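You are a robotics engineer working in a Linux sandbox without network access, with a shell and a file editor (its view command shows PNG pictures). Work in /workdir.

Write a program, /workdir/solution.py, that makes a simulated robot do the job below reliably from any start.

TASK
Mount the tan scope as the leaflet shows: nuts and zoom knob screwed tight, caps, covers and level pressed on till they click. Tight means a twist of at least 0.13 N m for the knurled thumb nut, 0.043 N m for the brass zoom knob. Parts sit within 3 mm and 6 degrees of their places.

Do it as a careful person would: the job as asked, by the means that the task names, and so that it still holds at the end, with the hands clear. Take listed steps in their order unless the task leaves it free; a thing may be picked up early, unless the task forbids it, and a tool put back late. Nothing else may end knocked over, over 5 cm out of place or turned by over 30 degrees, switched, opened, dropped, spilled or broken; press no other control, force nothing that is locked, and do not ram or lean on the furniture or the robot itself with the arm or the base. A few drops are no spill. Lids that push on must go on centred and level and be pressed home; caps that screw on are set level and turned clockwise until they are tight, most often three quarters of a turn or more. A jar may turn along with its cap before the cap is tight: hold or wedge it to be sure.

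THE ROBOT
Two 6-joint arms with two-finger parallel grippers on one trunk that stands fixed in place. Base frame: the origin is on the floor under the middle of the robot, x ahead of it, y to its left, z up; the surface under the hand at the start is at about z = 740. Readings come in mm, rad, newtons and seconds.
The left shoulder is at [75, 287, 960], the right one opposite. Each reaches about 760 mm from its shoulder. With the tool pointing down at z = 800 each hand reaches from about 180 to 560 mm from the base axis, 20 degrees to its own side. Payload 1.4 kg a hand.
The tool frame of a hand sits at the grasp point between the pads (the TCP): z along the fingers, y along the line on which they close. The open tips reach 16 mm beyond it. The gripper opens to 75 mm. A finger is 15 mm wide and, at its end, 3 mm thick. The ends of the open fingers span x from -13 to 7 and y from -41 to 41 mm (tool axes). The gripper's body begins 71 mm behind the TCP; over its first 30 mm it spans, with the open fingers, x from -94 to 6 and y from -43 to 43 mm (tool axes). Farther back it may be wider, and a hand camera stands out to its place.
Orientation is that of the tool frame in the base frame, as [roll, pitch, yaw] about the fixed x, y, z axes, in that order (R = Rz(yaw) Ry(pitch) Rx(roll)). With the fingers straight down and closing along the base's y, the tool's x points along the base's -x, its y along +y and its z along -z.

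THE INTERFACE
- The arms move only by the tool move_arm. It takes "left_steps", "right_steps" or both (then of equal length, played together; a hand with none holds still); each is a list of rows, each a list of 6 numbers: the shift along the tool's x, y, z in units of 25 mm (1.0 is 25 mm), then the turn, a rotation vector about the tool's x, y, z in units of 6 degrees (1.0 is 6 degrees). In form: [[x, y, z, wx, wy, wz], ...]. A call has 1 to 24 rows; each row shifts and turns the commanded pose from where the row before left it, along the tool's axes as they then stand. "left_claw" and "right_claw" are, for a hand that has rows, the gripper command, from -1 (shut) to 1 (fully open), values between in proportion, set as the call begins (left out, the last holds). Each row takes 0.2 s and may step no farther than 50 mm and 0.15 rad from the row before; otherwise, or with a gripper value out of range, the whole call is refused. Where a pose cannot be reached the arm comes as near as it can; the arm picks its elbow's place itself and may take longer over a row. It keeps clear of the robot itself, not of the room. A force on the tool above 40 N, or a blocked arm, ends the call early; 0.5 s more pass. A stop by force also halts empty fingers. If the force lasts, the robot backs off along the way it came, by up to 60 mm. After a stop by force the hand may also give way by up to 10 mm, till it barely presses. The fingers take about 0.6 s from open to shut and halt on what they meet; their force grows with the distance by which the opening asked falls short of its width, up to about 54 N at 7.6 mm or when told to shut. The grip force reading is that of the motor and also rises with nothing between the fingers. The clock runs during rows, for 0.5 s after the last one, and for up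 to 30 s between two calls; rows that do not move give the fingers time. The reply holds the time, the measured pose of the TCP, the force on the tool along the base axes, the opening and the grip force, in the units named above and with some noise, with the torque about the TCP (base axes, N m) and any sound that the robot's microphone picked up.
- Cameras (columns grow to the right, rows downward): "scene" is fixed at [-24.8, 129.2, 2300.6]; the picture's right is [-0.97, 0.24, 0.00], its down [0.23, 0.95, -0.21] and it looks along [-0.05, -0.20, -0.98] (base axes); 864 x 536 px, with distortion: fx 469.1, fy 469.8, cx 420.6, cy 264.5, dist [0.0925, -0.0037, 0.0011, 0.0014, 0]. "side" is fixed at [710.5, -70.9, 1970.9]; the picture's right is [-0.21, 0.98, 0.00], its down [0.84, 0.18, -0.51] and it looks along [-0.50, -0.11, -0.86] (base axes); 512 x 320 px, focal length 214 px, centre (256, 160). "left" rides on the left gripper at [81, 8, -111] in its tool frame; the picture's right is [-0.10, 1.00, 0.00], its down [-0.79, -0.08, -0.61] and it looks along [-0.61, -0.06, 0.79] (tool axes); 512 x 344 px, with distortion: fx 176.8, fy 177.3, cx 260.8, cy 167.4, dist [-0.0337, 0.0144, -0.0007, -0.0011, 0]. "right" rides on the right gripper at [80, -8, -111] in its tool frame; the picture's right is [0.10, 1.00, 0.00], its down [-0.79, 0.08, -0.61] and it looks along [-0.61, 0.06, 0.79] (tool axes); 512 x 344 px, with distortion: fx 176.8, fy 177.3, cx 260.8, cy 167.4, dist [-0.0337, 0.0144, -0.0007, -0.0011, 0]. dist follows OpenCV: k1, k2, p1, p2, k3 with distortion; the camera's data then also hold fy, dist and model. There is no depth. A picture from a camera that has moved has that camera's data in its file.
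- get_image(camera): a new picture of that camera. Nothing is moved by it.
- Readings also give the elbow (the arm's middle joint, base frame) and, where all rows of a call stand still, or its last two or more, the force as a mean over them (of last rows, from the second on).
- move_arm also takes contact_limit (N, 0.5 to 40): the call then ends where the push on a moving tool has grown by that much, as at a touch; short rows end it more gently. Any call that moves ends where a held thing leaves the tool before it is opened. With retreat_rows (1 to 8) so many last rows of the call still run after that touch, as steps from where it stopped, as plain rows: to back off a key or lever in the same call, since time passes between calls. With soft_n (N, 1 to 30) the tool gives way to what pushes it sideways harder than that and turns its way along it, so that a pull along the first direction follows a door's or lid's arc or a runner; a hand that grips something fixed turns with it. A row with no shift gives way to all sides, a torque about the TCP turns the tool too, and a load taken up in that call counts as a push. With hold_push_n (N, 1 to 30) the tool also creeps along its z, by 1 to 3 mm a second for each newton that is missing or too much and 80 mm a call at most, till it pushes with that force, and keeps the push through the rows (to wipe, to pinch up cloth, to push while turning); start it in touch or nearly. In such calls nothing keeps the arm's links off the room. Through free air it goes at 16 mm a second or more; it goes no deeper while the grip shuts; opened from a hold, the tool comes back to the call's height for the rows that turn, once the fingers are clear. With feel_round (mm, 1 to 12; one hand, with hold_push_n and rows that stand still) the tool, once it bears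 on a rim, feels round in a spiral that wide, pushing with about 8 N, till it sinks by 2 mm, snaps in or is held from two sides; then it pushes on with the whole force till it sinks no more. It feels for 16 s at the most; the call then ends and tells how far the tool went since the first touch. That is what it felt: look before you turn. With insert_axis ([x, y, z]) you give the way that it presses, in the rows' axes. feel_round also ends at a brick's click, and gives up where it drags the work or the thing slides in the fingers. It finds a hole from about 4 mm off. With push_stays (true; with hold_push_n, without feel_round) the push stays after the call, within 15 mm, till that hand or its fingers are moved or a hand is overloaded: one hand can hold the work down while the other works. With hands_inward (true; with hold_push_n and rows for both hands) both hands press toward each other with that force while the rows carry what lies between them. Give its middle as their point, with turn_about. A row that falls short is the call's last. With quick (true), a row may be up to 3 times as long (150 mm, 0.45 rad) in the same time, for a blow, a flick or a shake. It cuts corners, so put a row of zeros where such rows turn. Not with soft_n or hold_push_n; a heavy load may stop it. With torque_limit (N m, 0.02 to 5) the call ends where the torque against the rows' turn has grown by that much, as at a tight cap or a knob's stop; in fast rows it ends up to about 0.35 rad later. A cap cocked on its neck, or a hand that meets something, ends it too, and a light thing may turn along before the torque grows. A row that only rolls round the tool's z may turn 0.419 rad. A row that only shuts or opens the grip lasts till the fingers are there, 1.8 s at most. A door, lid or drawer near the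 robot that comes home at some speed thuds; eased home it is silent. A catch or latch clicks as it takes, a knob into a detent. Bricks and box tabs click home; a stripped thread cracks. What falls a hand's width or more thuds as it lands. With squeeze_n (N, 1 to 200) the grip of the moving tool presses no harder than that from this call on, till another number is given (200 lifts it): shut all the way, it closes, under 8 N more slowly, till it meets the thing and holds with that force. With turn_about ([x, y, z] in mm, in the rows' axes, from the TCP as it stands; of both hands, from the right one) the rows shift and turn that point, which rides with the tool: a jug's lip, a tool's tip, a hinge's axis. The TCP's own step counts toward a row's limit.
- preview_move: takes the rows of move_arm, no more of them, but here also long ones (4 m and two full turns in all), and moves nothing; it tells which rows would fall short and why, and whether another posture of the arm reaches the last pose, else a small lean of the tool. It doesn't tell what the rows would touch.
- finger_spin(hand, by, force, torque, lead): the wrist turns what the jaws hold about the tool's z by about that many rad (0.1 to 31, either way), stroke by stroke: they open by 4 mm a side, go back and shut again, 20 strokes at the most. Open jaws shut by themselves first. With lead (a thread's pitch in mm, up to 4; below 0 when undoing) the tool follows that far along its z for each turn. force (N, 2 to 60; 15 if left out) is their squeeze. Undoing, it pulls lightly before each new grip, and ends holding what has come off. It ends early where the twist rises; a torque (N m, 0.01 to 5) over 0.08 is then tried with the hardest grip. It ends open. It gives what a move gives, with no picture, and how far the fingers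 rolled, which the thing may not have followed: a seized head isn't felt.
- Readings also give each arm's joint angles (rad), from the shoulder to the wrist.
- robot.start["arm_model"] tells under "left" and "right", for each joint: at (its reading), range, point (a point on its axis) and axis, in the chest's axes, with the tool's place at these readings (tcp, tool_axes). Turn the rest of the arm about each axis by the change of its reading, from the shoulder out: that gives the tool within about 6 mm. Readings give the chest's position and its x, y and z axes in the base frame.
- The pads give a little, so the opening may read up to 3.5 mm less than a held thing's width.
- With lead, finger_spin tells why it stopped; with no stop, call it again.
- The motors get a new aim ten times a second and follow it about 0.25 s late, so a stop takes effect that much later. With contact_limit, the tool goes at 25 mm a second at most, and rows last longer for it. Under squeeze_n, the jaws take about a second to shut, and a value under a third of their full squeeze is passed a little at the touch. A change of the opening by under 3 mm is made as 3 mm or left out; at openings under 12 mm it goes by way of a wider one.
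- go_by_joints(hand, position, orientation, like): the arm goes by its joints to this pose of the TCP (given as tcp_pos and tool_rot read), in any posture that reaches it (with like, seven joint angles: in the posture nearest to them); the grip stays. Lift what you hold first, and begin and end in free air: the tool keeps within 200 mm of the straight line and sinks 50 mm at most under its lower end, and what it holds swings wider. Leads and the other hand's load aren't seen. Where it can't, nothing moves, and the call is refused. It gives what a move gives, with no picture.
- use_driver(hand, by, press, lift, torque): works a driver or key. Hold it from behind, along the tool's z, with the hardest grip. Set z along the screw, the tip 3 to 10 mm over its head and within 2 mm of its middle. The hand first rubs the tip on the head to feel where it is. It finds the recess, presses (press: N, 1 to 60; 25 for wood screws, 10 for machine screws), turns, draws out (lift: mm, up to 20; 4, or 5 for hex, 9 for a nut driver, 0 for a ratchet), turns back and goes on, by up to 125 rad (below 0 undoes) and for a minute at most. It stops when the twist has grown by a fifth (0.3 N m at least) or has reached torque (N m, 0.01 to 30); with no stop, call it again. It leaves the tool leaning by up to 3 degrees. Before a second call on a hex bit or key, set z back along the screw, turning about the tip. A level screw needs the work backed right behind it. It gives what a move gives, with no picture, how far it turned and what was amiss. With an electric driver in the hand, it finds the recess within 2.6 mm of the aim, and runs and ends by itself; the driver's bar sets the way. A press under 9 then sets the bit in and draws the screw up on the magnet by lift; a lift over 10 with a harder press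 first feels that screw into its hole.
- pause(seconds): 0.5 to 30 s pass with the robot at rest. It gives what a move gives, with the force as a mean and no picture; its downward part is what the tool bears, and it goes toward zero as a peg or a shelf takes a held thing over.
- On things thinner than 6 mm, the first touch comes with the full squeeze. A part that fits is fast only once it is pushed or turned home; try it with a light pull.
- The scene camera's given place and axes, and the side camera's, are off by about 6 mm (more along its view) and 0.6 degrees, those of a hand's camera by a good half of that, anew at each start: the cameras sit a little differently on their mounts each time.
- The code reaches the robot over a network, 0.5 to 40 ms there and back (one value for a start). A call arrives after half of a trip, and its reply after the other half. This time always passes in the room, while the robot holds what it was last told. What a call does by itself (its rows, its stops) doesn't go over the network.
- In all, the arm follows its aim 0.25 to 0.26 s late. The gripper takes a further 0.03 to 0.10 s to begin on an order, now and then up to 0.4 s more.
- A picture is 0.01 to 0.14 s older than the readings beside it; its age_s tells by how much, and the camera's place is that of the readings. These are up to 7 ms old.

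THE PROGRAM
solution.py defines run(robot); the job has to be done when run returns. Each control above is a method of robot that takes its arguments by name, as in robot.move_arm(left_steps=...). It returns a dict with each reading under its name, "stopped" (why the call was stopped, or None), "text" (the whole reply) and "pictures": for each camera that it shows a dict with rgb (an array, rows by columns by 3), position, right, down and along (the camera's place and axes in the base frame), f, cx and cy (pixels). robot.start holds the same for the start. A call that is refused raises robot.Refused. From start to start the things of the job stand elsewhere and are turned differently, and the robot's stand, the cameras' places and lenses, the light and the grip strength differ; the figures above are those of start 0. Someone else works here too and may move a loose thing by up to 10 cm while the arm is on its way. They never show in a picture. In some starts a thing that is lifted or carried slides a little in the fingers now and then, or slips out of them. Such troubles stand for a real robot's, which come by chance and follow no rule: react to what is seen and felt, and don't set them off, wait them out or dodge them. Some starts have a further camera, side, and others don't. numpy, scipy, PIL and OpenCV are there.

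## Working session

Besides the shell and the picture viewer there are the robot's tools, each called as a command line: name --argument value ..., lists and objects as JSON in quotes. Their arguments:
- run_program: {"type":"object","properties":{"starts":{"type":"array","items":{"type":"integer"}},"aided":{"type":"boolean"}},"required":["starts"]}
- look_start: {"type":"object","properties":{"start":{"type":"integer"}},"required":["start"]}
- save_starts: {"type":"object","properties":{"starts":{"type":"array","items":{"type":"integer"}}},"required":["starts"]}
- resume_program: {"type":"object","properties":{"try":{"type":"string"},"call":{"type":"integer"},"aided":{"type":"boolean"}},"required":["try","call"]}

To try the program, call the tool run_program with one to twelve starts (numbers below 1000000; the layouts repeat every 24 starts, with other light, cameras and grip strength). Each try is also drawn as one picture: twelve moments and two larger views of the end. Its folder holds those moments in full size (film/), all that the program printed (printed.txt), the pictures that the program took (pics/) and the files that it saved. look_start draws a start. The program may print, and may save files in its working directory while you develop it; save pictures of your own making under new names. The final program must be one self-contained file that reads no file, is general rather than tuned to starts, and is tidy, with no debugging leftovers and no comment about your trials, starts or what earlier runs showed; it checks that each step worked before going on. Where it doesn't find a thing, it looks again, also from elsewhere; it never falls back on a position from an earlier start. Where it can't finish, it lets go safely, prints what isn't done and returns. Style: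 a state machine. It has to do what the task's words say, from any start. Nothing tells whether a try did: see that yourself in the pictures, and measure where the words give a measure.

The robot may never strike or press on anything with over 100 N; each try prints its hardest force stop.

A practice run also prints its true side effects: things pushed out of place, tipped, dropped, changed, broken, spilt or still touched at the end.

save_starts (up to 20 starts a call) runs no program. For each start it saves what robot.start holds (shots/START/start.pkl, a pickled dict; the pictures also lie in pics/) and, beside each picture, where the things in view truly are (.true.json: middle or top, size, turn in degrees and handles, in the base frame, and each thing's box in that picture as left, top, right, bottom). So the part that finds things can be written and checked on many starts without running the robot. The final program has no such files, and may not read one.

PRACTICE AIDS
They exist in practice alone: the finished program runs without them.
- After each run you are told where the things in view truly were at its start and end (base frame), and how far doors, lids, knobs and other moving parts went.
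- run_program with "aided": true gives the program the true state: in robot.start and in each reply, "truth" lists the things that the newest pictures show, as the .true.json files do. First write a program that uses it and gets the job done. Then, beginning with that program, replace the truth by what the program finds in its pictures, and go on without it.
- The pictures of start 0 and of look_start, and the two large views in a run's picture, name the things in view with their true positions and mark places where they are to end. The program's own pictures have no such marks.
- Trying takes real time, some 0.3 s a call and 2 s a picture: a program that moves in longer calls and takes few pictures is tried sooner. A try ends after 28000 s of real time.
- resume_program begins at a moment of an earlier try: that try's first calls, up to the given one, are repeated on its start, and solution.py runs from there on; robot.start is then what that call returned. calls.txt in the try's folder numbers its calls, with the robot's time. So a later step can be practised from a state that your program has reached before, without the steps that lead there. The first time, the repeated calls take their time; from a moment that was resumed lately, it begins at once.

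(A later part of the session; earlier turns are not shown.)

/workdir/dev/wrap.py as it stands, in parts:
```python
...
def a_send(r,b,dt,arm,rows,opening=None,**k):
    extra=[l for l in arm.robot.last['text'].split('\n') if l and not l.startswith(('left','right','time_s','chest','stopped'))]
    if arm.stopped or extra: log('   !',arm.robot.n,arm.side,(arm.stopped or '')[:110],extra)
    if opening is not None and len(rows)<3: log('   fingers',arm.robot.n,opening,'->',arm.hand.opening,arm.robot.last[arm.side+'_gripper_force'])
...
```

```bash
cd /workdir && for s in 100 103 105 107; do echo == $s; grep -n "   ! \|TROUBLE\|ENTER.*False" runs/030_start$s/log.txt | grep -v "heard: snap\|twist\|torque" | cut -c1-220; done; for s in 101 104 106 108 110 111; do echo == $s;  grep -n "TROUBLE\|ENTER.*False" runs/030_start$s/log.txt | cut -c1-120; done
```

```text
== 100
1191:TROUBLE insert the big cover slipped out
1283:   ! 1141 left stopped in row 9 (left hand): the held thing left the tool; the commanded pose is now the measured one []
1284:TROUBLE carry the left arm was stopped on its way
== 103
516:  ENTER near right nut False aim [ 0. -0.] h 7.4
940:   ! 842 left stopped in row 1 (left hand): the force on the tool passed its limit at 40 N (the readings are from after the  ['stops so far: 1, the hardest at 40 N']
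942:   ! 843 left  ['stops so far: 1, the hardest at 40 N']
945:   ! 846 right  ['stops so far: 1, the hardest at 40 N']
950:   ! 847 left  ['stops so far: 1, the hardest at 40 N']
951:   ! 848 left  ['stops so far: 1, the hardest at 40 N']
964:   ! 850 left  ['stops so far: 1, the hardest at 40 N']
967:   ! 852 left  ['stops so far: 1, the hardest at 40 N']
968:   ! 853 left  ['stops so far: 1, the hardest at 40 N']
970:   ! 854 left  ['stops so far: 1, the hardest at 40 N']
972:   ! 855 left  ['stops so far: 1, the hardest at 40 N']
976:   ! 857 left  ['stops so far: 1, the hardest at 40 N']
979:   ! 859 left  ['stops so far: 1, the hardest at 40 N']
980:   ! 860 left  ['stops so far: 1, the hardest at 40 N']
985:   ! 862 left  ['stops so far: 1, the hardest at 40 N']
987:   ! 863 left  ['stops so far: 1, the hardest at 40 N']
989:   ! 864 left  ['stops so far: 1, the hardest at 40 N']
991:   ! 865 left  ['stops so far: 1, the hardest at 40 N']
993:   ! 866 left  ['stops so far: 1, the hardest at 40 N']
995:   ! 867 left  ['stops so far: 1, the hardest at 40 N']
997:   ! 868 left  ['stops so far: 1, the hardest at 40 N']
999:   ! 869 left  ['stops so far: 1, the hardest at 40 N']
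1001:   ! 870 left  ['stops so far: 1, the hardest at 40 N']
1003:   ! 871 left  ['stops so far: 1, the hardest at 40 N']
1005:   ! 872 left  ['stops so far: 1, the hardest at 40 N']
1018:   ! 874 left  ['stops so far: 1, the hardest at 40 N']
1029:   ! 876 left  ['stops so far: 1, the hardest at 40 N']
1032:   ! 878 left  ['stops so far: 1, the hardest at 40 N']
1033:   ! 879 left  ['stops so far: 1, the hardest at 40 N']
1035:   ! 880 left  ['stops so far: 1, the hardest at 40 N']
1037:   ! 881 left  ['stops so far: 1, the hardest at 40 N']
1041:   ! 883 left  ['stops so far: 1, the hardest at 40 N']
1042:   ! 884 left  ['stops so far: 1, the hardest at 40 N']
1047:   ! 886 right  ['stops so far: 1, the hardest at 40 N']
1049:   ! 888 right  ['stops so far: 1, the hardest at 40 N']
1050:   ! 889 right  ['stops so far: 1, the hardest at 40 N']
1053:   ! 891 right  ['stops so far: 1, the hardest at 40 N']
1055:   ! 892 right  ['stops so far: 1, the hardest at 40 N']
1056:   ! 893 right  ['stops so far: 1, the hardest at 40 N']
1057:   ! 894 right  ['stops so far: 1, the hardest at 40 N']
1058:   ! 895 right  ['stops so far: 1, the hardest at 40 N']
1061:   ! 896 left  ['stops so far: 1, the hardest at 40 N']
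1062:   ! 897 left  ['stops so far: 1, the hardest at 40 N']
1063:   ! 898 left  ['stops so far: 1, the hardest at 40 N']
1067:   ! 900 left  ['stops so far: 1, the hardest at 40 N']
1068:   ! 901 left  ['stops so far: 1, the hardest at 40 N']
1069:   ! 902 left  ['stops so far: 1, the hardest at 40 N']
1070:   ! 903 left  ['stops so far: 1, the hardest at 40 N']
1074:   ! 905 left  ['stops so far: 1, the hardest at 40 N']
1075:   ! 906 left  ['stops so far: 1, the hardest at 40 N']
1076:   ! 907 left  ['stops so far: 1, the hardest at 40 N']
1077:   ! 908 left  ['stops so far: 1, the hardest at 40 N']
1078:   ! 909 left  ['stops so far: 1, the hardest at 40 N']
1080:   ! 910 left  ['stops so far: 1, the hardest at 40 N']
1082:   ! 911 left  ['stops so far: 1, the hardest at 40 N']
1084:   ! 912 left  ['stops so far: 1, the hardest at 40 N']
1086:   ! 913 left  ['stops so far: 1, the hardest at 40 N']
1088:   ! 914 left  ['stops so far: 1, the hardest at 40 N']
1090:   ! 915 left  ['stops so far: 1, the hardest at 40 N']
1092:   ! 916 left  ['stops so far: 1, the hardest at 40 N']
1094:   ! 917 left  ['stops so far: 1, the hardest at 40 N']
1096:   ! 918 left  ['stops so far: 1, the hardest at 40 N']
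1098:   ! 919 left  ['stops so far: 1, the hardest at 40 N']
1104:   ! 921 left  ['stops so far: 1, the hardest at 40 N']
1106:   ! 922 left  ['stops so far: 1, the hardest at 40 N']
1108:   ! 924 right  ['stops so far: 1, the hardest at 40 N']
1109:   ! 925 right  ['stops so far: 1, the hardest at 40 N']
1114:   ! 926 left  ['stops so far: 1, the hardest at 40 N']
1115:   ! 927 left  ['stops so far: 1, the hardest at 40 N']
1116:   ! 928 right  ['stops so far: 1, the hardest at 40 N']
1129:   ! 930 right  ['stops so far: 1, the hardest at 40 N']
1132:   ! 932 right  ['stops so far: 1, the hardest at 40 N']
1133:   ! 933 right  ['stops so far: 1, the hardest at 40 N']
1134:   ! 934 right  ['stops so far: 1, the hardest at 40 N']
1136:   ! 935 right  ['stops so far: 1, the hardest at 40 N']
1138:   ! 936 right  ['stops so far: 1, the hardest at 40 N']
1142:   ! 938 right  ['stops so far: 1, the hardest at 40 N']
1147:   ! 940 left  ['stops so far: 1, the hardest at 40 N']
1149:   ! 942 left  ['stops so far: 1, the hardest at 40 N']
1150:   ! 943 left  ['stops so far: 1, the hardest at 40 N']
1153:   ! 945 left  ['stops so far: 1, the hardest at 40 N']
1155:   ! 946 left  ['stops so far: 1, the hardest at 40 N']
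1156:   ! 947 left  ['stops so far: 1, the hardest at 40 N']
1157:   ! 948 left  ['stops so far: 1, the hardest at 40 N']
1158:   ! 949 left  ['stops so far: 1, the hardest at 40 N']
1161:   ! 950 right  ['stops so far: 1, the hardest at 40 N']
1165:   ! 952 right  ['stops so far: 1, the hardest at 40 N']
1166:   ! 953 right  ['stops so far: 1, the hardest at 40 N']
1167:   ! 954 right  ['stops so far: 1, the hardest at 40 N']
1169:   ! 955 right  ['stops so far: 1, the hardest at 40 N']
1171:   ! 956 right  ['stops so far: 1, the hardest at 40 N']
1173:   ! 957 right  ['stops so far: 1, the hardest at 40 N']
1175:   ! 958 right  ['stops so far: 1, the hardest at 40 N']
1177:   ! 959 right  ['stops so far: 1, the hardest at 40 N']
1179:   ! 960 right  ['stops so far: 1, the hardest at 40 N']
1181:   ! 961 right  ['stops so far: 1, the hardest at 40 N']
1183:   ! 962 right  ['stops so far: 1, the hardest at 40 N']
1187:   ! 964 right  ['stops so far: 1, the hardest at 40 N']
1189:   ! 965 right  ['stops so far: 1, the hardest at 40 N']
1191:   ! 966 right  ['stops so far: 1, the hardest at 40 N']
1193:   ! 967 right  ['stops so far: 1, the hardest at 40 N']
1195:   ! 968 right  ['stops so far: 1, the hardest at 40 N']
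1197:   ! 969 right  ['stops so far: 1, the hardest at 40 N']
1199:   ! 970 right  ['stops so far: 1, the hardest at 40 N']
1201:   ! 971 right  ['stops so far: 1, the hardest at 40 N']
1203:   ! 972 right  ['stops so far: 1, the hardest at 40 N']
1205:   ! 973 right  ['stops so far: 1, the hardest at 40 N']
1207:   ! 974 right  ['stops so far: 1, the hardest at 40 N']
1209:   ! 975 right  ['stops so far: 1, the hardest at 40 N']
1211:   ! 976 right  ['stops so far: 1, the hardest at 40 N']
1213:   ! 977 right  ['stops so far: 1, the hardest at 40 N']
1219:   ! 979 right  ['stops so far: 1, the hardest at 40 N']
1221:   ! 980 right  ['stops so far: 1, the hardest at 40 N']
1223:   ! 982 left  ['stops so far: 1, the hardest at 40 N']
1224:   ! 983 left  ['stops so far: 1, the hardest at 40 N']
1229:   ! 984 right  ['stops so far: 1, the hardest at 40 N']
1230:   ! 985 left  ['stops so far: 1, the hardest at 40 N']
1243:   ! 987 left  ['stops so far: 1, the hardest at 40 N']
1246:   ! 989 left  ['stops so far: 1, the hardest at 40 N']
1247:   ! 990 left  ['stops so far: 1, the hardest at 40 N']
1249:   ! 991 left  ['stops so far: 1, the hardest at 40 N']
1251:   ! 992 left  ['stops so far: 1, the hardest at 40 N']
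1255:   ! 994 left  ['stops so far: 1, the hardest at 40 N']
1260:   ! 996 right  ['stops so far: 1, the hardest at 40 N']
1262:   ! 998 right  ['stops so far: 1, the hardest at 40 N']
1263:   ! 999 right  ['stops so far: 1, the hardest at 40 N']
1266:   ! 1001 right  ['stops so far: 1, the hardest at 40 N']
1267:   ! 1002 right  ['stops so far: 1, the hardest at 40 N']
1269:   ! 1003 right  ['stops so far: 1, the hardest at 40 N']
1270:   ! 1004 right  ['stops so far: 1, the hardest at 40 N']
1271:   ! 1005 right  ['stops so far: 1, the hardest at 40 N']
1272:   ! 1006 right  ['stops so far: 1, the hardest at 40 N']
1275:   ! 1007 left  ['stops so far: 1, the hardest at 40 N']
1280:   ! 1009 left  ['stops so far: 1, the hardest at 40 N']
1282:   ! 1010 left  ['stops so far: 1, the hardest at 40 N']
1284:   ! 1011 left  ['stops so far: 1, the hardest at 40 N']
1286:   ! 1012 left  ['stops so far: 1, the hardest at 40 N']
1288:   ! 1013 left  ['stops so far: 1, the hardest at 40 N']
1290:   ! 1014 left  ['stops so far: 1, the hardest at 40 N']
1292:   ! 1015 left  ['stops so far: 1, the hardest at 40 N']
1296:   ! 1017 left  ['stops so far: 1, the hardest at 40 N']
1298:   ! 1018 left  ['stops so far: 1, the hardest at 40 N']
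1300:   ! 1019 left  ['stops so far: 1, the hardest at 40 N']
1302:   ! 1020 left  ['stops so far: 1, the hardest at 40 N']
1304:   ! 1021 left  ['stops so far: 1, the hardest at 40 N']
1306:   ! 1022 left  ['stops so far: 1, the hardest at 40 N']
1308:   ! 1023 left  ['stops so far: 1, the hardest at 40 N']
1310:   ! 1024 left  ['stops so far: 1, the hardest at 40 N']
1312:   ! 1025 left  ['stops so far: 1, the hardest at 40 N']
1314:   ! 1026 left  ['stops so far: 1, the hardest at 40 N']
1316:   ! 1027 left  ['stops so far: 1, the hardest at 40 N']
1318:   ! 1028 left  ['stops so far: 1, the hardest at 40 N']
1320:   ! 1029 left  ['stops so far: 1, the hardest at 40 N']
1322:   ! 1030 left  ['stops so far: 1, the hardest at 40 N']
1324:   ! 1031 left  ['stops so far: 1, the hardest at 40 N']
1326:   ! 1032 left  ['stops so far: 1, the hardest at 40 N']
1328:   ! 1033 left  ['stops so far: 1, the hardest at 40 N']
1330:   ! 1034 left  ['stops so far: 1, the hardest at 40 N']
1332:   ! 1035 left  ['stops so far: 1, the hardest at 40 N']
1334:   ! 1036 left  ['stops so far: 1, the hardest at 40 N']
1336:   ! 1037 left  ['stops so far: 1, the hardest at 40 N']
1338:   ! 1038 left  ['stops so far: 1, the hardest at 40 N']
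1340:   ! 1039 left  ['stops so far: 1, the hardest at 40 N']
1342:   ! 1040 left  ['stops so far: 1, the hardest at 40 N']
1348:   ! 1042 left  ['stops so far: 1, the hardest at 40 N']
1350:   ! 1043 left  ['stops so far: 1, the hardest at 40 N']
1352:   ! 1045 right  ['stops so far: 1, the hardest at 40 N']
1353:   ! 1046 right  ['stops so far: 1, the hardest at 40 N']
1358:   ! 1047 left  ['stops so far: 1, the hardest at 40 N']
1359:   ! 1048 right  ['stops so far: 1, the hardest at 40 N']
1368:   ! 1050 right  ['stops so far: 1, the hardest at 40 N']
1371:   ! 1052 right  ['stops so far: 1, the hardest at 40 N']
1372:   ! 1053 right  ['stops so far: 1, the hardest at 40 N']
1373:   ! 1054 right  ['stops so far: 1, the hardest at 40 N']
1374:   ! 1055 right  ['stops so far: 1, the hardest at 40 N']
1375:   ! 1056 right  ['stops so far: 1, the hardest at 40 N']
1377:   ! 1057 right  ['stops so far: 1, the hardest at 40 N']
1379:   ! 1058 right  ['stops so far: 1, the hardest at 40 N']
1383:   ! 1060 right  ['stops so far: 1, the hardest at 40 N']
1388:   ! 1062 left  ['stops so far: 1, the hardest at 40 N']
1390:   ! 1063 right  ['stops so far: 1, the hardest at 40 N']
1395:   ! 1066 right  ['stops so far: 1, the hardest at 40 N']
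1396:   ! 1067 right  ['stops so far: 1, the hardest at 40 N']
1402:   ! 1070 right  ['stops so far: 1, the hardest at 40 N']
1404:   ! 1071 right  ['stops so far: 1, the hardest at 40 N']
1406:   ! 1072 right  ['stops so far: 1, the hardest at 40 N']
1408:   ! 1073 right  ['stops so far: 1, the hardest at 40 N']
1410:   ! 1074 right  ['stops so far: 1, the hardest at 40 N']
1412:   ! 1075 right  ['stops so far: 1, the hardest at 40 N']
1416:   ! 1077 right  ['stops so far: 1, the hardest at 40 N']
1418:   ! 1078 right  ['stops so far: 1, the hardest at 40 N']
1422:   ! 1079 right  ['stops so far: 1, the hardest at 40 N']
1424:   ! 1080 right  ['stops so far: 1, the hardest at 40 N']
1427:   ! 1083 left  ['stops so far: 1, the hardest at 40 N']
1432:   ! 1084 right  ['stops so far: 1, the hardest at 40 N']
1433:   ! 1085 left  ['stops so far: 1, the hardest at 40 N']
1436:   ! 1087 left  ['stops so far: 1, the hardest at 40 N']
1437:   ! 1088 right  ['stops so far: 1, the hardest at 40 N']
1453:   ! 1090 right  ['stops so far: 1, the hardest at 40 N']
== 105
538:TROUBLE grasp the fingers missed the nut
1142:TROUBLE insert the small cap can't be brought over its place
1220:TROUBLE insert the left arm has no room
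1434:  ENTER small cover False aim [0. 0.] h 21.3
1480:  ENTER small cover False aim [0. 0.] h 19.2
1526:  ENTER small cover False aim [ 0.1 -1.1] h 21.7
1563:   ! 1426 left stopped in row 3 (left hand): the force on the tool passed its limit at 40 N (the readings are from after the  ['stops so far: 1, the hardest at 40 N']
1565:   ! 1427 left  ['stops so far: 1, the hardest at 40 N']
1567:   ! 1428 left  ['stops so far: 1, the hardest at 40 N']
1569:   ! 1429 left  ['stops so far: 1, the hardest at 40 N']
1571:   ! 1430 left  ['stops so far: 1, the hardest at 40 N']
1573:   ! 1431 left  ['stops so far: 1, the hardest at 40 N']
1575:   ! 1432 left  ['stops so far: 1, the hardest at 40 N']
1577:   ! 1433 left  ['stops so far: 1, the hardest at 40 N']
1579:   ! 1434 left  ['stops so far: 1, the hardest at 40 N']
1583:   ! 1435 left  ['stops so far: 1, the hardest at 40 N']
1585:   ! 1436 left  ['stops so far: 1, the hardest at 40 N']
1587:   ! 1438 right  ['stops so far: 1, the hardest at 40 N']
1588:   ! 1439 right  ['stops so far: 1, the hardest at 40 N']
1593:   ! 1440 left  ['stops so far: 1, the hardest at 40 N']
1594:   ! 1441 right  ['stops so far: 1, the hardest at 40 N']
1601:   ! 1443 right  ['stops so far: 1, the hardest at 40 N']
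1604:   ! 1445 right  ['stops so far: 1, the hardest at 40 N']
1606:   ! 1446 right  ['stops so far: 1, the hardest at 40 N']
1608:   ! 1447 right  ['stops so far: 1, the hardest at 40 N']
1612:   ! 1449 right  ['stops so far: 1, the hardest at 40 N']
1617:   ! 1451 left  ['stops so far: 1, the hardest at 40 N']
1619:   ! 1452 right  ['stops so far: 1, the hardest at 40 N']
1624:   ! 1455 right  ['stops so far: 1, the hardest at 40 N']
1625:   ! 1456 right  ['stops so far: 1, the hardest at 40 N']
1626:   ! 1457 right  ['stops so far: 1, the hardest at 40 N']
1627:   ! 1458 right  ['stops so far: 1, the hardest at 40 N']
1628:   ! 1459 right  ['stops so far: 1, the hardest at 40 N']
1630:   ! 1460 right  ['stops so far: 1, the hardest at 40 N']
1632:   ! 1461 right  ['stops so far: 1, the hardest at 40 N']
1634:   ! 1462 right  ['stops so far: 1, the hardest at 40 N']
1636:   ! 1463 right  ['stops so far: 1, the hardest at 40 N']
1638:   ! 1464 right  ['stops so far: 1, the hardest at 40 N']
1640:   ! 1465 right  ['stops so far: 1, the hardest at 40 N']
1642:   ! 1466 right  ['stops so far: 1, the hardest at 40 N']
1646:   ! 1468 right  ['stops so far: 1, the hardest at 40 N']
1648:   ! 1469 right  ['stops so far: 1, the hardest at 40 N']
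1652:   ! 1470 right  ['stops so far: 1, the hardest at 40 N']
1654:   ! 1471 right  ['stops so far: 1, the hardest at 40 N']
1657:   ! 1474 left  ['stops so far: 1, the hardest at 40 N']
1662:   ! 1475 right  ['stops so far: 1, the hardest at 40 N']
1663:   ! 1476 left  ['stops so far: 1, the hardest at 40 N']
1666:   ! 1478 left  ['stops so far: 1, the hardest at 40 N']
1667:   ! 1479 right  ['stops so far: 1, the hardest at 40 N']
1683:   ! 1481 right  ['stops so far: 1, the hardest at 40 N']
== 107
625:TROUBLE insert the near right nut can't be brought over its place
728:  ENTER near right nut False aim [ 0. -0.] h 18.8
780:  ENTER near right nut False aim [ 0. -0.] h 18.7
832:  ENTER near right nut False aim [ 0.1 -1.1] h 18.7
892:  ENTER near right nut False aim [0.8 1.1] h 17.9
1158:  ENTER zoom knob False aim [0. 0.] h 12.8
== 101
1188:  ENTER big cover False aim [0. 0.] h 19.6
== 104
1081:  ENTER big cover False aim [0. 0.] h 18.1
1137:  ENTER big cover False aim [ 0. -0.] h 20.4
1197:  ENTER big cover False aim [ 0.1 -1.1] h 22.8
== 106
26:TROUBLE grasp the scope slipped out
815:  ENTER zoom knob False aim [-0. -0.] h 10.7
== 108
== 110
== 111
```

```bash
cd /workdir && sed -i "s/'chest','stopped'))\]/'chest','stopped','stops so far'))]/" dev/wrap.py; c(){ sed -n "$2p" runs/030_start$1/log.txt | grep -v "stops so far\|judge\|held" | sed -E 's/(look [0-9]+ [a-z]+ \[[^]]*\]).*(jig \[.*\]).*/\1 \2/' | cut -c1-${3:-150}; }; echo 107; c 107 596,626;  c 107 668,730; c 107 893,925
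```

```text
107
   settle 2.2 in 1 trim [0.2 -0.2 0.0|-0.3 -0.1 0.2]
   look 513 right [0.9 0.2 0.5|-0.2 -0.2 0.0] jig [-0.8 -0.0 0.7|-0.0 -0.2 -0.1]
   settle 0.9 in 0 trim [-0.3 -0.3 -1.0|-0.0 0.2 0.1]
   fingers 515 0 -> 19.2 54.5
   look 517 right [1.2 -0.9 -0.3|-0.0 -0.1 -0.0] jig [-0.9 -0.1 0.7|-0.0 -0.2 -0.1]
STATE carry near right nut call 517 t 768 cpu 130
   look 519 right [0.4 0.8 -0.0|-0.1 0.1 -0.0] jig [-0.9 -0.1 0.7|-0.0 -0.2 -0.0]
STATE assist near right nut call 519 t 774 cpu 131
   vantage ('left', array([481., -26., 929.]), array([ 0.2 , -0.74, -0.64])) 0.0s
STATE insert near right nut call 520 t 779 cpu 131
   settle 3.6 in 4 trim [-3.9 3.2 -9.7|1.7 2.8 1.0]
   look 525 right [-0.3 0.9 0.7|-0.1 -0.3 0.0] jig [-1.0 -0.1 0.7|-0.0 -0.2 0.0]
   look 526 left [0.4 0.8 0.0|0.2 -0.1 0.1] jig [-0.9 -0.0 0.7|-0.0 -0.2 0.0]
   settle 4.2 in 2 trim [-3.9 3.2 -9.7|1.7 2.8 1.0]
   look 529 right [0.0 0.8 -0.3|0.1 -0.2 0.1] jig [-0.9 0.0 0.7|-0.0 -0.2 0.0]
   look 530 left [0.0 -0.0 0.0|0.0 0.0 -0.0] jig [-0.9 0.0 0.7|-0.0 -0.2 0.0]
   settle 3.9 in 0 trim [-6.5 3.6 -13.8|2.4 3.7 1.4]
   look 531 right [-0.1 0.0 0.0|0.0 -0.0 0.0] jig [-0.9 0.0 0.7|-0.0 -0.2 0.1]
   look 532 left [0.0 -0.0 0.0|0.0 -0.0 -0.0] jig [-0.9 0.1 0.7|-0.0 -0.2 0.1]
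   settle 4.1 in 0 trim [-6.5 3.6 -13.8|2.4 3.7 1.4]
   look 533 right [-0.1 0.0 0.0|0.0 -0.0 0.0] jig [-0.9 0.1 0.7|-0.0 -0.2 0.1]
   look 534 left [0.0 -0.0 0.0|0.0 -0.0 -0.0] jig [-0.9 0.1 0.7|-0.0 -0.2 0.1]
   settle 4.2 in 0 trim [-6.5 3.6 -13.8|2.4 3.7 1.4]
TROUBLE insert the near right nut can't be brought over its place
STATE recover near right nut call 534 t 784 cpu 134
STATE grasp near right nut call 572 t 850 cpu 140
   settle 2.3 in 1 trim [0.8 -0.5 1.6|-0.2 -0.2 0.1]
   look 574 left [0.9 1.2 0.1|0.1 0.0 0.0] jig [-1.2 -0.0 0.7|-0.0 -0.2 0.1]
   settle 0.9 in 1 trim [0.7 -0.5 0.6|0.3 0.3 0.3]
   fingers 577 0 -> 19.2 54.6
   look 579 left [-0.1 0.9 -1.0|0.2 0.1 -0.0] jig [-1.1 0.0 0.8|-0.0 -0.2 0.1]
STATE carry near right nut call 579 t 856 cpu 141
   look 581 left [1.7 0.2 -2.6|0.4 0.2 0.2] jig [-1.0 -0.2 0.7|-0.0 -0.2 0.0]
STATE assist near right nut call 581 t 861 cpu 142
   vantage ('right', array([ 485., -209.,  872.]), array([-0.05,  0.66, -0.75])) 0.1s
STATE insert near right nut call 582 t 865 cpu 142
   settle 1.0 in 2 trim [1.2 -0.3 2.5|0.2 -0.6 0.2]
   look 585 left [0.1 0.8 0.5|0.1 -0.1 -0.0] jig [-1.0 -0.2 0.7|-0.0 -0.2 0.0]
   look 586 right [0.3 0.5 0.1|0.0 -0.2 0.2] jig [-0.9 -0.3 0.7|-0.0 -0.2 0.0]
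   settle 0.3 in 1 trim [0.9 -0.4 1.8|-0.0 -0.4 0.2]
   cmd 588 h 12.0 f 0 off [-0.7 -0.8 12.8] rot [-0.   0.1 -0.2] F [0. 1. 1.] 
   cmd 589 h 9.6 f 0 off [ 0.8 -0.8 10.2] rot [ 0.   0.1 -0. ] F [-1.  3.  0.] 
   cmd 590 h 7.2 f 0 off [ 0.7 -0.9  8.6] rot [ 0.1 -0.2  0.2] F [-0.  3.  1.] 
   cmd 591 h 4.8 f 0 off [ 1.8 -0.6  8.3] rot [-0.1 -0.8  0.3] F [-2.  2.  3.] 
   cmd 592 h 2.5 f 0 off [ 2.6 -0.1  8.2] rot [-0.  -1.5  0.6] F [-0.  5.  3.] 
   cmd 593 h 7.2 f 5 off [1.4 0.  7.2] rot [ 0.4 -0.9  0.1] F [-0.  4.  4.] 
   cmd 594 h 6.2 f 0 off [2.8 0.3 9.2] rot [ 0.1 -1.   0.1] F [-2.  5.  1.] 
   look 595 left [-0.6 -0.2 0.5|0.1 -0.1 -0.1] jig [-1.0 -0.2 0.7|-0.0 -0.2 -0.0]
   look 596 right [0.0 -0.0 -0.0|-0.0 -0.0 -0.0] jig [-0.9 -0.2 0.7|-0.0 -0.2 -0.0]
   cmd 597 h 14.2 f 0 off [ 1.3  0.8 14.3] rot [ 0.6 -0.9  0.1] F [ 0. -2. -1.] 
   cmd 598 h 3.7 f 0 off [ 0.8 -0.5  8.8] rot [ 0.4 -1.2  0.2] F [-1.  3.  3.] 
   cmd 599 h 14.2 f 0 off [ 0.6 -1.1 14. ] rot [ 0.3 -0.9 -0. ] F [-0. -1. -2.] 
   cmd 600 h 3.7 f 0 off [ 1.9 -1.6  9.4] rot [-0.3 -1.3  0.2] F [-0. -6.  2.] 
   cmd 601 h 14.2 f 0 off [ 2.2  2.1 13.4] rot [-0.1 -0.7  0.2] F [ 0. -3. -1.] 
   cmd 602 h 3.7 f 0 off [2.9 2.3 8.4] rot [-0.  -1.1  0.3] F [-2.  5.  4.] 
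   cmd 603 h 14.2 f 0 off [-0.3  0.8 13.2] rot [ 0.3 -0.8  0.1] F [ 0.  1. -3.] 
   cmd 604 h 3.7 f 0 off [0.7 0.5 8.5] rot [-0.  -1.3  0.3] F [-2.  4.  4.] 
   cmd 605 h 14.2 f 0 off [ 2.5  0.1 13.4] rot [ 0.  -0.6  0.2] F [-1.  4.  0.] 
   cmd 606 h 3.7 f 0 off [ 3.5 -0.5  8.8] rot [-0.3 -1.   0.3] F [-1. -1.  3.] 
   cmd 607 h 14.2 f 0 off [ 1.   2.5 14.3] rot [ 0.2 -0.7  0.1] F [ 1. -3. -2.] 
   cmd 608 h 3.7 f 0 off [1.5 2.5 8.9] rot [-0.  -1.1  0.3] F [-1.  2.  3.] 
   cmd 609 h 14.2 f 0 off [ 0.7 -1.  15.1] rot [ 0.1 -0.8  0.3] F [ 0.  4. -0.] 
   cmd 610 h 3.7 f 0 off [ 0.8 -1.1  9.2] rot [ 0.1 -1.2  0.3] F [-1.  2.  3.] 
   cmd 611 h 14.2 f 0 off [ 3.1  1.8 14. ] rot [-0.2 -0.6  0.1] F [ 1. -4. -1.] 
   cmd 612 h 3.7 f 0 off [4.2 1.5 9. ] rot [-0.  -1.3  0.3] F [-1. -0.  2.] 
   cmd 613 h 14.2 f 0 off [-1.   2.7 15. ] rot [ 0.2 -0.8  0.2] F [ 1. -4. -2.] 
   cmd 614 h 3.7 f 0 off [-1.   2.5  8.7] rot [-0.  -1.3  0.3] F [-1. -0.  3.] 
   cmd 615 h 14.2 f 0 off [ 1.  -0.9 14.4] rot [-0.2 -0.7  0.2] F [ 1. -4. -2.] 
   cmd 616 h 3.7 f 0 off [ 2.7 -1.6  9. ] rot [-0.1 -1.3  0.3] F [-1.  5.  3.] 
   cmd 617 h 14.2 f 0 off [ 1.4  3.  13.1] rot [-0.1 -0.8  0.2] F [ 1. -2. -1.] 
   cmd 618 h 3.7 f 0 off [2.5 3.1 8.9] rot [-0.2 -1.4  0.4] F [-1.  2.  4.] 
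   cmd 619 h 14.2 f 0 off [-1.3 -0.5 14.8] rot [ 0.  -0.9  0.2] F [-0.  3. -1.] 
   cmd 620 h 3.7 f 0 off [-0.9 -0.3  8.8] rot [ 0.1 -1.6  0.5] F [-0.  1.  4.] 
   cmd 621 h 14.2 f 0 off [ 3.   0.1 13.3] rot [-0.2 -0.7  0.2] F [ 1. -6. -2.] 
   cmd 622 h 3.7 f 0 off [ 3.6 -0.   9.3] rot [-0.1 -1.5  0.4] F [-1.  0.  2.] 
   cmd 623 h 14.2 f 0 off [-0.4  2.9 13.1] rot [ 0.2 -0.8  0.2] F [ 2. -2. -1.] 
   cmd 624 h 3.7 f 0 off [-0.5  3.4  9.2] rot [ 0.1 -1.5  0.4] F [-2.  3.  2.] 
   cmd 625 h 11.4 f 0 off [-0.4  3.8 10.5] rot [-0.1 -0.3  0.3] F [-0.  2.  0.] 
   cmd 626 h 13.7 f 0 off [-0.1  4.  11.7] rot [ 0.  -0.2  0.3] F [ 0.  1. -1.] 
   cmd 627 h 15.9 f 0 off [-0.5  3.6 14.2] rot [ 0.1 -0.2  0.3] F [ 1.  1. -2.] 
   cmd 628 h 18.2 f 0 off [-1.3  4.4 18.8] rot [-0.2 -0.2 -0.3] F [ 1. -3. -2.] 
  ENTER near right nut False aim [ 0. -0.] h 18.8
   settle 0.6 in 4 trim [1.7 -0.2 2.9|0.1 -0.1 0.2]
   look 633 left [0.7 0.1 -1.1|0.2 -0.0 0.0] jig [-0.9 -0.2 0.7|-0.0 -0.2 -0.0]
   settle 0.7 in 4 trim [1.4 1.0 -2.2|0.2 -0.3 0.0]
   look 801 left [1.3 0.4 0.1|0.1 -0.2 0.0] jig [-0.8 -0.1 0.7|-0.1 -0.2 -0.0]
   look 802 right [0.0 0.0 0.0|0.0 0.0 0.0] jig [-0.8 -0.1 0.7|-0.1 -0.3 -0.0]
   settle 0.9 in 3 trim [1.5 0.5 0.3|-0.1 -0.5 -0.1]
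   look 806 left [-0.2 0.5 0.1|0.1 -0.0 -0.1] jig [-0.8 -0.1 0.7|-0.1 -0.3 -0.0]
   look 807 right [0.0 0.0 0.0|0.0 0.0 0.0] jig [-0.7 -0.1 0.7|-0.1 -0.3 -0.0]
   settle 0.8 in 5 trim [2.9 0.1 -0.7|0.1 -0.1 0.3]
   cmd 813 h 12.5 f 0 off [-1.8 -0.9 15.3] rot [-0.3 -0.  -0.2] F [ 1. -1. -0.] 
   cmd 814 h 10.0 f 0 off [-1.  -0.5 10.5] rot [0.3 0.2 0.2] F [-1. -1.  2.] 
   cmd 815 h 7.5 f 0 off [-1.1  0.1  7.8] rot [0.4 0.2 0.2] F [-1.  4.  1.] 
   cmd 816 h 5.1 f 0 off [-1.8 -0.5  5.5] rot [0.3 0.2 0.2] F [0. 1. 0.] 
   cmd 817 h 2.6 f 0 off [-1.3 -0.6  3.8] rot [0.4 0.2 0. ] F [-2. -1.  3.] 
   cmd 818 h 0.2 f 0 off [-0.9 -0.4  3.5] rot [0.5 0.  0.1] F [-1.  3.  2.] 
   cmd 819 h -2.3 f 0 off [-0.7  0.1  3.2] rot [ 0.6 -0.6  0.2] F [-1. -0.  4.] 
   cmd 820 h 2.2 f 0 off [-0.1  0.   4.1] rot [ 0.5 -0.8  0.4] F [-2. -1.  0.] 
   look 821 left [-0.1 0.1 1.2|0.1 -0.1 -0.2] jig [-0.9 -0.1 0.7|-0.1 -0.3 -0.1]
   look 822 right [-0.0 0.0 0.0|0.0 -0.0 0.0] jig [-0.9 -0.3 0.7|-0.1 -0.3 -0.1]
  ENTER near right nut True aim [-1.6 -0.3] h 5.3
STATE release near right nut call 822 t 1082 cpu 153
   fingers 823 33.4 -> 32.9 0.1
   look 825 left [2.4 1.2 0.2|0.1 -0.0 0.2] jig [-0.9 -0.6 0.7|-0.1 -0.3 -0.2]
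   look 826 right [-0.9 -0.3 -0.0|0.0 0.0 -0.1] jig [-0.8 -0.5 0.7|-0.1 -0.3 -0.1]
  is_at nut True [0.  0.3 0.7] 0.8
  released nut 
STATE tighten near right nut call 827 t 1089 cpu 154
  turning right 485.0 285.0 lean 0 0.2s
   look 831 right [-0.2 1.1 0.1|-0.1 0.2 -0.0] jig [-0.8 -0.5 0.7|-0.1 -0.3 -0.2]
   settle 1.0 in 1 trim [0.2 1.0 -0.6|-0.0 0.2 -0.2]
   look 833 right [0.1 -1.0 0.1|0.0 0.1 -0.1] jig [-0.8 -0.4 0.7|-0.1 -0.3 -0.2]
   settle 1.1 in 4 trim [-0.8 -0.1 0.6|0.1 0.1 0.0]
```

```bash
cd /workdir && c(){ sed -n "$2p" runs/030_start$1/log.txt | grep -v "stops so far\|judge" | sed -E 's/(look [0-9]+ [a-z]+ \[[^]]*\]).*( [a-z]+ cover:[0-9./]+).*(jig \[.*\]).*/\1 \2 \3/' | cut -c1-${3:-130}; }; echo 104; grep -n "plan big cover" runs/030_start104/log.txt | cut -c1-200; c 104 1022,1062;  c 104 1198,1235
```

```text
104
1003:  plan big cover [ -75. -164.   30.] right Seat cost 3.8 (0.0 1.4 2.5) w 58 take z,x [-0.    0.76 -0.65] [-0.01 -0.65 -0.76] leave [ 0.21  0.77 -0.61] [ 0.26 -0.64 -0.72] 0.3s
   look 913 left [0.6 0.3 0.1|0.1 -0.2 -0.1]  big cover:0.74/36 jig [-1.6 0.5 0.7|0.0 -0.1 0.6]
   settle 1.2 in 2 trim [-0.3 0.0 -1.5|-0.1 -0.1 0.1]
  braced [-1.7 1.4 -1.4|-0.2 0.2 0.0] F [-0.2  0.3 25.4]
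STATE insert big cover call 919 t 1366 cpu 129
   settle 0.9 in 2 trim [0.4 -0.2 1.2|0.3 0.0 0.0]
   look 922 right [-1.9 -1.3 -1.3|-0.2 -0.0 0.2]  big cover:0.78/83 jig [-1.6 0.5 0.7|0.0 -0.1 0.6]
    held [-2.0 -0.1 -0.2|0.1 0.1 0.1] 
   settle 0.9 in 2 trim [0.2 0.1 1.4|0.4 -0.2 0.1]
   look 925 right [-1.4 -2.1 -1.3|-0.2 0.0 0.1]  big cover:0.77/84 jig [-1.6 0.5 0.8|-0.0 -0.1 0.6]
    held [-2.1 -0.1 -0.1|0.1 -0.1 0.1] 
   settle 0.4 in 1 trim [0.6 1.1 2.0|0.2 -0.4 0.2]
   look 927 right [-1.7 -0.9 -1.1|-0.3 -0.0 0.3]  big cover:0.77/84 jig [-1.6 0.6 0.8|-0.0 -0.1 0.7]
    held [-2.1 -0.1 -0.1|0.1 -0.3 0.1] 
   settle 1.1 in 3 trim [0.7 -0.4 0.7|-0.0 -0.1 0.2]
   look 931 right [-1.4 -1.0 -1.2|-0.3 -0.0 0.3]  big cover:0.77/83 jig [-1.6 0.6 0.8|-0.0 -0.1 0.7]
    held [-2.2 -0.1 -0.1|0.2 -0.3 0.1] 
   settle 0.6 in 3 trim [0.5 -0.6 1.0|0.0 0.1 0.3]
   cmd 935 h 15.1 f 0 off [ 0.1 -0.2 16.2] rot [-0.1 -0.   0.2] F [-0.  1.  0.] 
   cmd 936 h 12.6 f 0 off [-0.7 -0.3 13.1] rot [0.  0.1 0.3] F [-1.  0.  1.] 
   cmd 937 h 10.2 f 0 off [-0.8 -0.1 11. ] rot [-0.  -0.   0.3] F [-0.  0.  1.] 
   cmd 938 h 7.7 f 0 off [-1.  -0.9 10.3] rot [-0.5  0.2 -0. ] F [-0.  1.  3.] 
   cmd 939 h 5.3 f 0 off [-0.7 -2.6 10.1] rot [-1.2  0.4 -0.3] F [-1.  1.  5.] 
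   cmd 940 h 2.8 f 0 off [-0.9 -2.8  9.7] rot [-1.7  0.5 -0.8] F [-1.  4. 10.] 
   cmd 941 h 8.7 f 5 off [-1.3 -0.5  8.5] rot [-0.2  0.4  0.3] F [ 0. -3.  2.] 
   cmd 942 h 7.5 f 0 off [-1.3 -2.4 10.1] rot [-0.8  0.3 -0.2] F [2. 0. 3.] 
   look 943 right [-0.9 -1.7 -1.4|-0.2 -0.0 0.2]  big cover:0.74/80 jig [-1.7 0.7 0.8|-0.0 -0.1 0.6]
    held [-2.2 -0.1 -0.1|0.2 -0.4 0.1] 
   cmd 944 h 16.3 f 0 off [-0.5 -0.5 17.2] rot [-0.1  0.1  0.3] F [-0. -0. -0.] 
   cmd 945 h 5.8 f 0 off [-0.5 -2.5 10.6] rot [-1.2  0.4 -0.4] F [ 2. -1.  6.] 
   cmd 946 h 16.3 f 0 off [ 0.6 -1.9 16.2] rot [-0.1  0.1  0.1] F [ 0. -0. -1.] 
   cmd 947 h 5.8 f 0 off [-0.5 -3.4 10.6] rot [-1.   0.4 -0.6] F [-0.  4.  5.] 
   cmd 948 h 16.3 f 0 off [ 0.4 -0.7 16.1] rot [-0.1  0.2  0. ] F [ 1. -2. -0.] 
   cmd 949 h 5.8 f 0 off [ 0.3 -0.2 10. ] rot [-0.6  0.6 -0.6] F [-1.  2.  7.] 
   cmd 950 h 16.3 f 0 off [-2.1 -1.5 16.2] rot [-0.1  0.2  0. ] F [-0. -1. -1.] 
   cmd 951 h 5.8 f 0 off [-2.3 -3.1 10.4] rot [-1.2  0.5 -0.8] F [0. 2. 6.] 
   cmd 952 h 16.3 f 0 off [ 0.5 -1.3 15.8] rot [-0.1  0.1  0.1] F [-1. -1. -1.] 
   cmd 953 h 5.8 f 0 off [ 0.1 -2.7  9.8] rot [-0.7  0.6 -0.6] F [1. 3. 8.] 
   cmd 954 h 16.3 f 0 off [-1.2  0.3 15.5] rot [-0.1  0.2  0.1] F [ 1. -1. -0.] 
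   cmd 955 h 5.8 f 0 off [-1.6 -1.4 10.2] rot [-1.1  0.6 -0.7] F [-2.  2.  5.] 
   cmd 956 h 16.3 f 0 off [-1.1 -1.8 16.7] rot [-0.1  0.1  0.1] F [-0.  0. -1.] 
   cmd 957 h 5.8 f 0 off [-1.2 -3.7 10.4] rot [-0.9  0.4 -0.5] F [1. 1. 4.] 
   settle 1.0 in 2 trim [3.0 1.9 1.6|-0.5 0.4 0.3]
   look 1096 right [-1.7 -1.0 -0.9|-0.1 0.0 0.2]  big cover:0.78/79 jig [-1.8 2.2 0.8|-0.0 -0.1 0.7]
    held [-2.2 -0.1 -0.1|0.5 -2.1 0.3] 
   settle 0.9 in 2 trim [3.4 1.1 1.3|-0.7 0.4 0.1]
   look 1099 right [-1.6 -0.8 -1.2|-0.3 0.0 0.3]  big cover:0.79/81 jig [-1.9 2.4 0.8|-0.0 -0.1 0.7]
    held [-2.2 -0.1 -0.1|0.5 -2.1 0.3] 
   settle 0.6 in 3 trim [2.7 1.7 1.3|-0.6 0.3 0.4]
   look 1103 right [-1.2 -1.2 -1.4|-0.3 0.0 0.1]  big cover:0.77/79 jig [-1.8 2.5 0.8|-0.0 -0.1 0.8]
    held [-2.2 -0.1 -0.1|0.5 -2.2 0.3] 
   settle 0.4 in 3 trim [3.1 0.9 2.0|-0.7 0.4 0.3]
   look 1107 right [-1.1 -1.6 -1.1|-0.3 0.0 0.2]  big cover:0.77/78 jig [-1.8 2.6 0.8|-0.0 -0.1 0.8]
    held [-2.2 -0.1 -0.1|0.5 -2.3 0.3] 
   settle 0.4 in 3 trim [3.4 1.0 1.4|-0.9 0.4 0.4]
   cmd 1111 h 15.5 f 0 off [ 0.7  1.1 15.2] rot [ 0.2 -0.   0. ] F [-1.  1.  1.] 
   cmd 1112 h 13.0 f 0 off [ 0.5  1.1 13.1] rot [-0.2 -0.1  0. ] F [-2.  0.  0.] 
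   cmd 1113 h 10.5 f 0 off [ 0.6  0.9 10.7] rot [-0.3 -0.2  0. ] F [1. 1. 1.] 
   cmd 1114 h 8.0 f 0 off [1.  1.3 9. ] rot [-0.5 -0.1 -0.1] F [-2. -0.  0.] 
   cmd 1115 h 5.5 f 0 off [0.8 1.1 5.6] rot [-0.5 -0.1  0. ] F [-0. -1.  2.] 
   cmd 1116 h 3.0 f 0 off [1.1 1.2 3.1] rot [-0.7 -0.2 -0. ] F [-0. -0.  2.] 
   cmd 1117 h 0.5 f 0 off [1.3 0.7 2.6] rot [-0.9 -0.1 -0.3] F [-2.  1.  3.] 
   cmd 1118 h -2.0 f 0 off [1.1 0.2 2.1] rot [-1.1  0.2 -0.6] F [-2.  2.  7.] 
   cmd 1119 h -4.5 f 0 off [0.8 0.3 1.1] rot [-1.6  0.5 -0.8] F [-2.  5. 10.] 
   cmd 1120 h 0.1 f 7 off [ 0.5  1.4 -0.5] rot [-0.6  0.4 -0. ] F [-1. -0.  6.] 
   cmd 1121 h -1.5 f 10 off [ 1.2  1.8 -0.3] rot [-0.4  0.3 -0.3] F [ 1. -1. 10.] 
   cmd 1122 h -1.3 f 13 off [ 1.4  2.3 -1. ] rot [-0.5  0.3  0.2] F [-1. -1. 11.] 
   ! 1123 right  ['heard: snap']
   cmd 1123 h -2.0 f 16 off [ 1.   2.6 -3. ] rot [-0.6  0.   0.2] F [ 2. -0. 16.] 
  ENTER big cover True aim [0.8 1.1] h -3.0
STATE release big cover call 1123 t 1547 cpu 135
   fingers 1124 71.0 -> 70.8 0.0
   look 1126 right [-1.8 -1.1 -1.4|-0.3 -0.0 0.1]  big cover:0.87/106 jig [-1.7 1.8 0.8|-0.0 -0.1 0.8]
  released big cover 
STATE choose small cover call 1128 t 1556 cpu 135
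  plan small cover [-60. 366.  25.] left Seat cost 4.5 (0.0 1.0 3.4) w 47.2 take z,x [-0.01  0.   -1.  ] [0. 1. 0.] leave [ 0.64  
STATE approach small cover call 1128 t 1556 cpu 136
   look 1131 left [0.6 0.7 0.5|-0.2 -0.4 0.1]  small cover:0.79/78 jig [-1.7 1.8 0.8|-0.0 -0.1 0.8]
```

```bash
cd /workdir && for s in 100 101 102 103 104 105 106 107 108 109 110 111; do echo $s $(grep "is_at scope" runs/030_start$s/log.txt | sed 's/  is_at scope//' | tr '\n' ';'); done; c(){ sed -n "$2p" runs/030_start$1/log.txt | grep -v "stops so far\|judge" | sed -E 's/(look [0-9]+ [a-z]+ \[[^]]*\]).*( scope:[0-9./]+).*(jig \[.*\]).*/\1 \2 \3/' | cut -c1-${3:-130}; }; n=$(grep -n "STATE insert scope" runs/030_start108/log.txt | head -1 | cut -d: -f1); c 108 $n,$((n+48))
```

```text
100 True [ 0.2 -0.9 0. ] 0.5; True [-0.1 -0.2 -0.3] 0.2;
101 True [ 0. -0.2 0.1] 0.3; True [-0.2 -0.4 -0.2] 0.4;
102 True [-0. 0.2 0.2] 0.3;
103 True [-0. -0.9 0.3] 0.5; True [-0.2 -1.5 -0.3] 0.2;
104 True [-0.2 -0.2 0.3] 0.4; True [-0.2 -0.2 -0.3] 0.2;
105 True [-0. -0. 0.5] 0.3; True [-0.2 -0.2 -0.2] 0.2;
106 True [0.1 0.5 0.4] 0.1; True [-0.2 1. -0.1] 0.1;
107 True [-0. -0.9 0.1] 0.5; True [-0.2 -0.8 -0.2] 0.2;
108 True [-0.1 1. -0. ] 0.7; True [-0.2 1.2 -0.1] 0.4;
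109 True [-0.2 0.6 0.9] 0.3;
110 True [ 0.2 0.6 -0. ] 0.4; True [-0.2 0.5 -0.1] 0.4;
111 True [-0. 0.7 0.4] 0.2; True [-0.1 1.1 -0.3] 0.3;
STATE insert scope call 102 t 159 cpu 77
   settle 0.7 in 1 trim [0.6 1.7 3.0|0.6 -0.6 -0.0]
   look 104 left [0.5 1.8 -0.1|0.3 -0.2 0.1]  scope:0.69/281 jig [-0.3 0.7 0.2|0.2 -0.0 0.1]
    held [-0.9 -0.0 -0.7|0.3 0.8 0.2] 
   look 105 right [-0.8 -0.9 -1.4|-0.6 -0.2 0.1]  scope:0.31/143 jig [-0.4 0.6 0.2|0.2 -0.0 0.1]
   settle 0.8 in 2 trim [0.5 1.8 3.0|0.7 -0.3 -0.2]
   look 108 left [0.6 0.7 0.3|0.1 -0.1 0.1]  scope:0.70/280 jig [-0.4 0.7 0.2|0.2 -0.0 0.1]
    held [-1.1 -0.1 -0.4|0.3 0.6 0.2] 
   look 109 right [-0.1 0.0 -0.4|0.0 -0.1 0.0]  scope:0.32/145 jig [-0.5 0.6 0.2|0.1 -0.0 0.1]
   settle 1.2 in 5 trim [0.9 1.7 3.7|0.3 -0.5 0.1]
   cmd 115 h 23.8 f 0 off [-1.   0.  23.9] rot [-0.   0.3  0. ] F [-2.  2. -6.] 
   cmd 116 h 21.5 f 0 off [-0.5  0.5 20.7] rot [-0. -0.  0.] F [ 5. -6. -6.] 
   cmd 117 h 19.1 f 0 off [ 0.   0.5 19. ] rot [-0.1 -0.1  0. ] F [ 4. -4. -5.] 
   cmd 118 h 16.7 f 0 off [-0.4  0.6 17.3] rot [-0.1 -0.   0. ] F [ 1. -0. -6.] 
   cmd 119 h 14.3 f 0 off [ 0.   0.8 15.1] rot [-0.1 -0.1  0. ] F [-0. -1. -5.] 
   cmd 120 h 12.0 f 0 off [-0.1  0.8 13.3] rot [-0.2 -0.1  0. ] F [ 0.  0. -4.] 
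   cmd 121 h 9.6 f 0 off [-0.1  1.  10.9] rot [-0.1 -0.1  0.1] F [ 0. -1. -5.] 
   cmd 122 h 7.2 f 0 off [-0.6  0.3  9.2] rot [-0.1 -0.1  0. ] F [-1.  1. -4.] 
   cmd 123 h 4.9 f 0 off [-0.6  0.2  6.2] rot [-0.  0.  0.] F [-3.  2. -6.] 
   cmd 124 h 2.5 f 0 off [0.3 0.3 4.3] rot [-0.1 -0.1  0. ] F [-0.  0. -4.] 
   cmd 125 h 0.1 f 0 off [0.9 0.3 2. ] rot [-0.1 -0.1  0. ] F [-0. -1. -4.] 
   cmd 126 h -2.3 f 0 off [0.6 0.4 0.2] rot [-0.1 -0.3  0. ] F [ 4. -4. -1.] 
   cmd 127 h -4.6 f 0 off [ 0.6  0.  -0.5] rot [-0.1 -0.4  0. ] F [ 4. -4.  3.] 
   cmd 128 h -7.0 f 0 off [ 1.   0.8 -1.2] rot [-0.1 -0.5  0. ] F [ 4. -4.  6.] 
   cmd 129 h -2.2 f 0 off [ 1.1  1.2 -0.3] rot [-0.  -0.2  0. ] F [-4.  1. -3.] 
   look 130 left [-0.9 0.2 0.4|0.1 -0.0 -0.1]  scope:0.66/280 jig [-0.3 0.8 0.3|0.1 -0.0 0.1]
    held [-1.1 -0.1 -0.5|0.3 0.5 0.2] 
   look 131 right [-0.2 0.0 -0.1|0.0 -0.0 0.0]  scope:0.30/119 jig [-0.3 0.6 0.2|0.1 -0.0 0.1]
  ENTER scope True aim [0. 0.] h 0.1
STATE release scope call 131 t 177 cpu 78
   fingers 132 61.4 -> 61.9 0.1
   look 134 left [-1.0 1.7 -1.0|0.3 0.2 0.1]  scope:0.76/272 jig [-0.3 0.6 0.3|0.1 -0.0 0.0]
   look 135 right [-0.1 0.1 -0.1|0.0 -0.0 0.0]  scope:0.29/177 jig [-0.4 0.6 0.3|0.1 -0.1 0.1]
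  is_at scope True [-0.1  1.  -0. ] 0.7
  released scope 
STATE choose red strap call 136 t 186 cpu 79
  plan red strap [ -44. -329.    0.] right Seat cost 1.6 (0.2 0.2 1.2) w 19.6 take z,x [ 0.17 -0.01 -0.98] [-0.98  0.02 -0.17] lea
STATE approach red strap call 136 t 186 cpu 80
   look 139 right [1.1 0.6 0.6|0.3 -0.1 0.0]  scope:0.53/119 jig [-0.4 0.7 0.3|0.1 -0.1 0.1]
  confirm red strap True True  0.7s
STATE grasp red strap call 139 t 192 cpu 81
   settle 1.9 in 1 trim [0.5 -0.7 -1.0|-0.3 0.1 0.3]
   look 141 right [-0.1 0.1 -0.5|0.0 0.0 0.0]  scope:0.41/125 jig [-0.5 0.8 0.3|0.1 -0.1 0.1]
   settle 0.5 in 0 trim [0.3 -0.9 -1.5|-0.3 0.0 0.4]
   fingers 143 0 -> 19.4 50.7
   look 145 right [-0.1 0.3 -0.5|0.1 0.0 0.1]  scope:0.54/123 jig [-0.4 0.8 0.3|0.1 -0.1 0.1]
```

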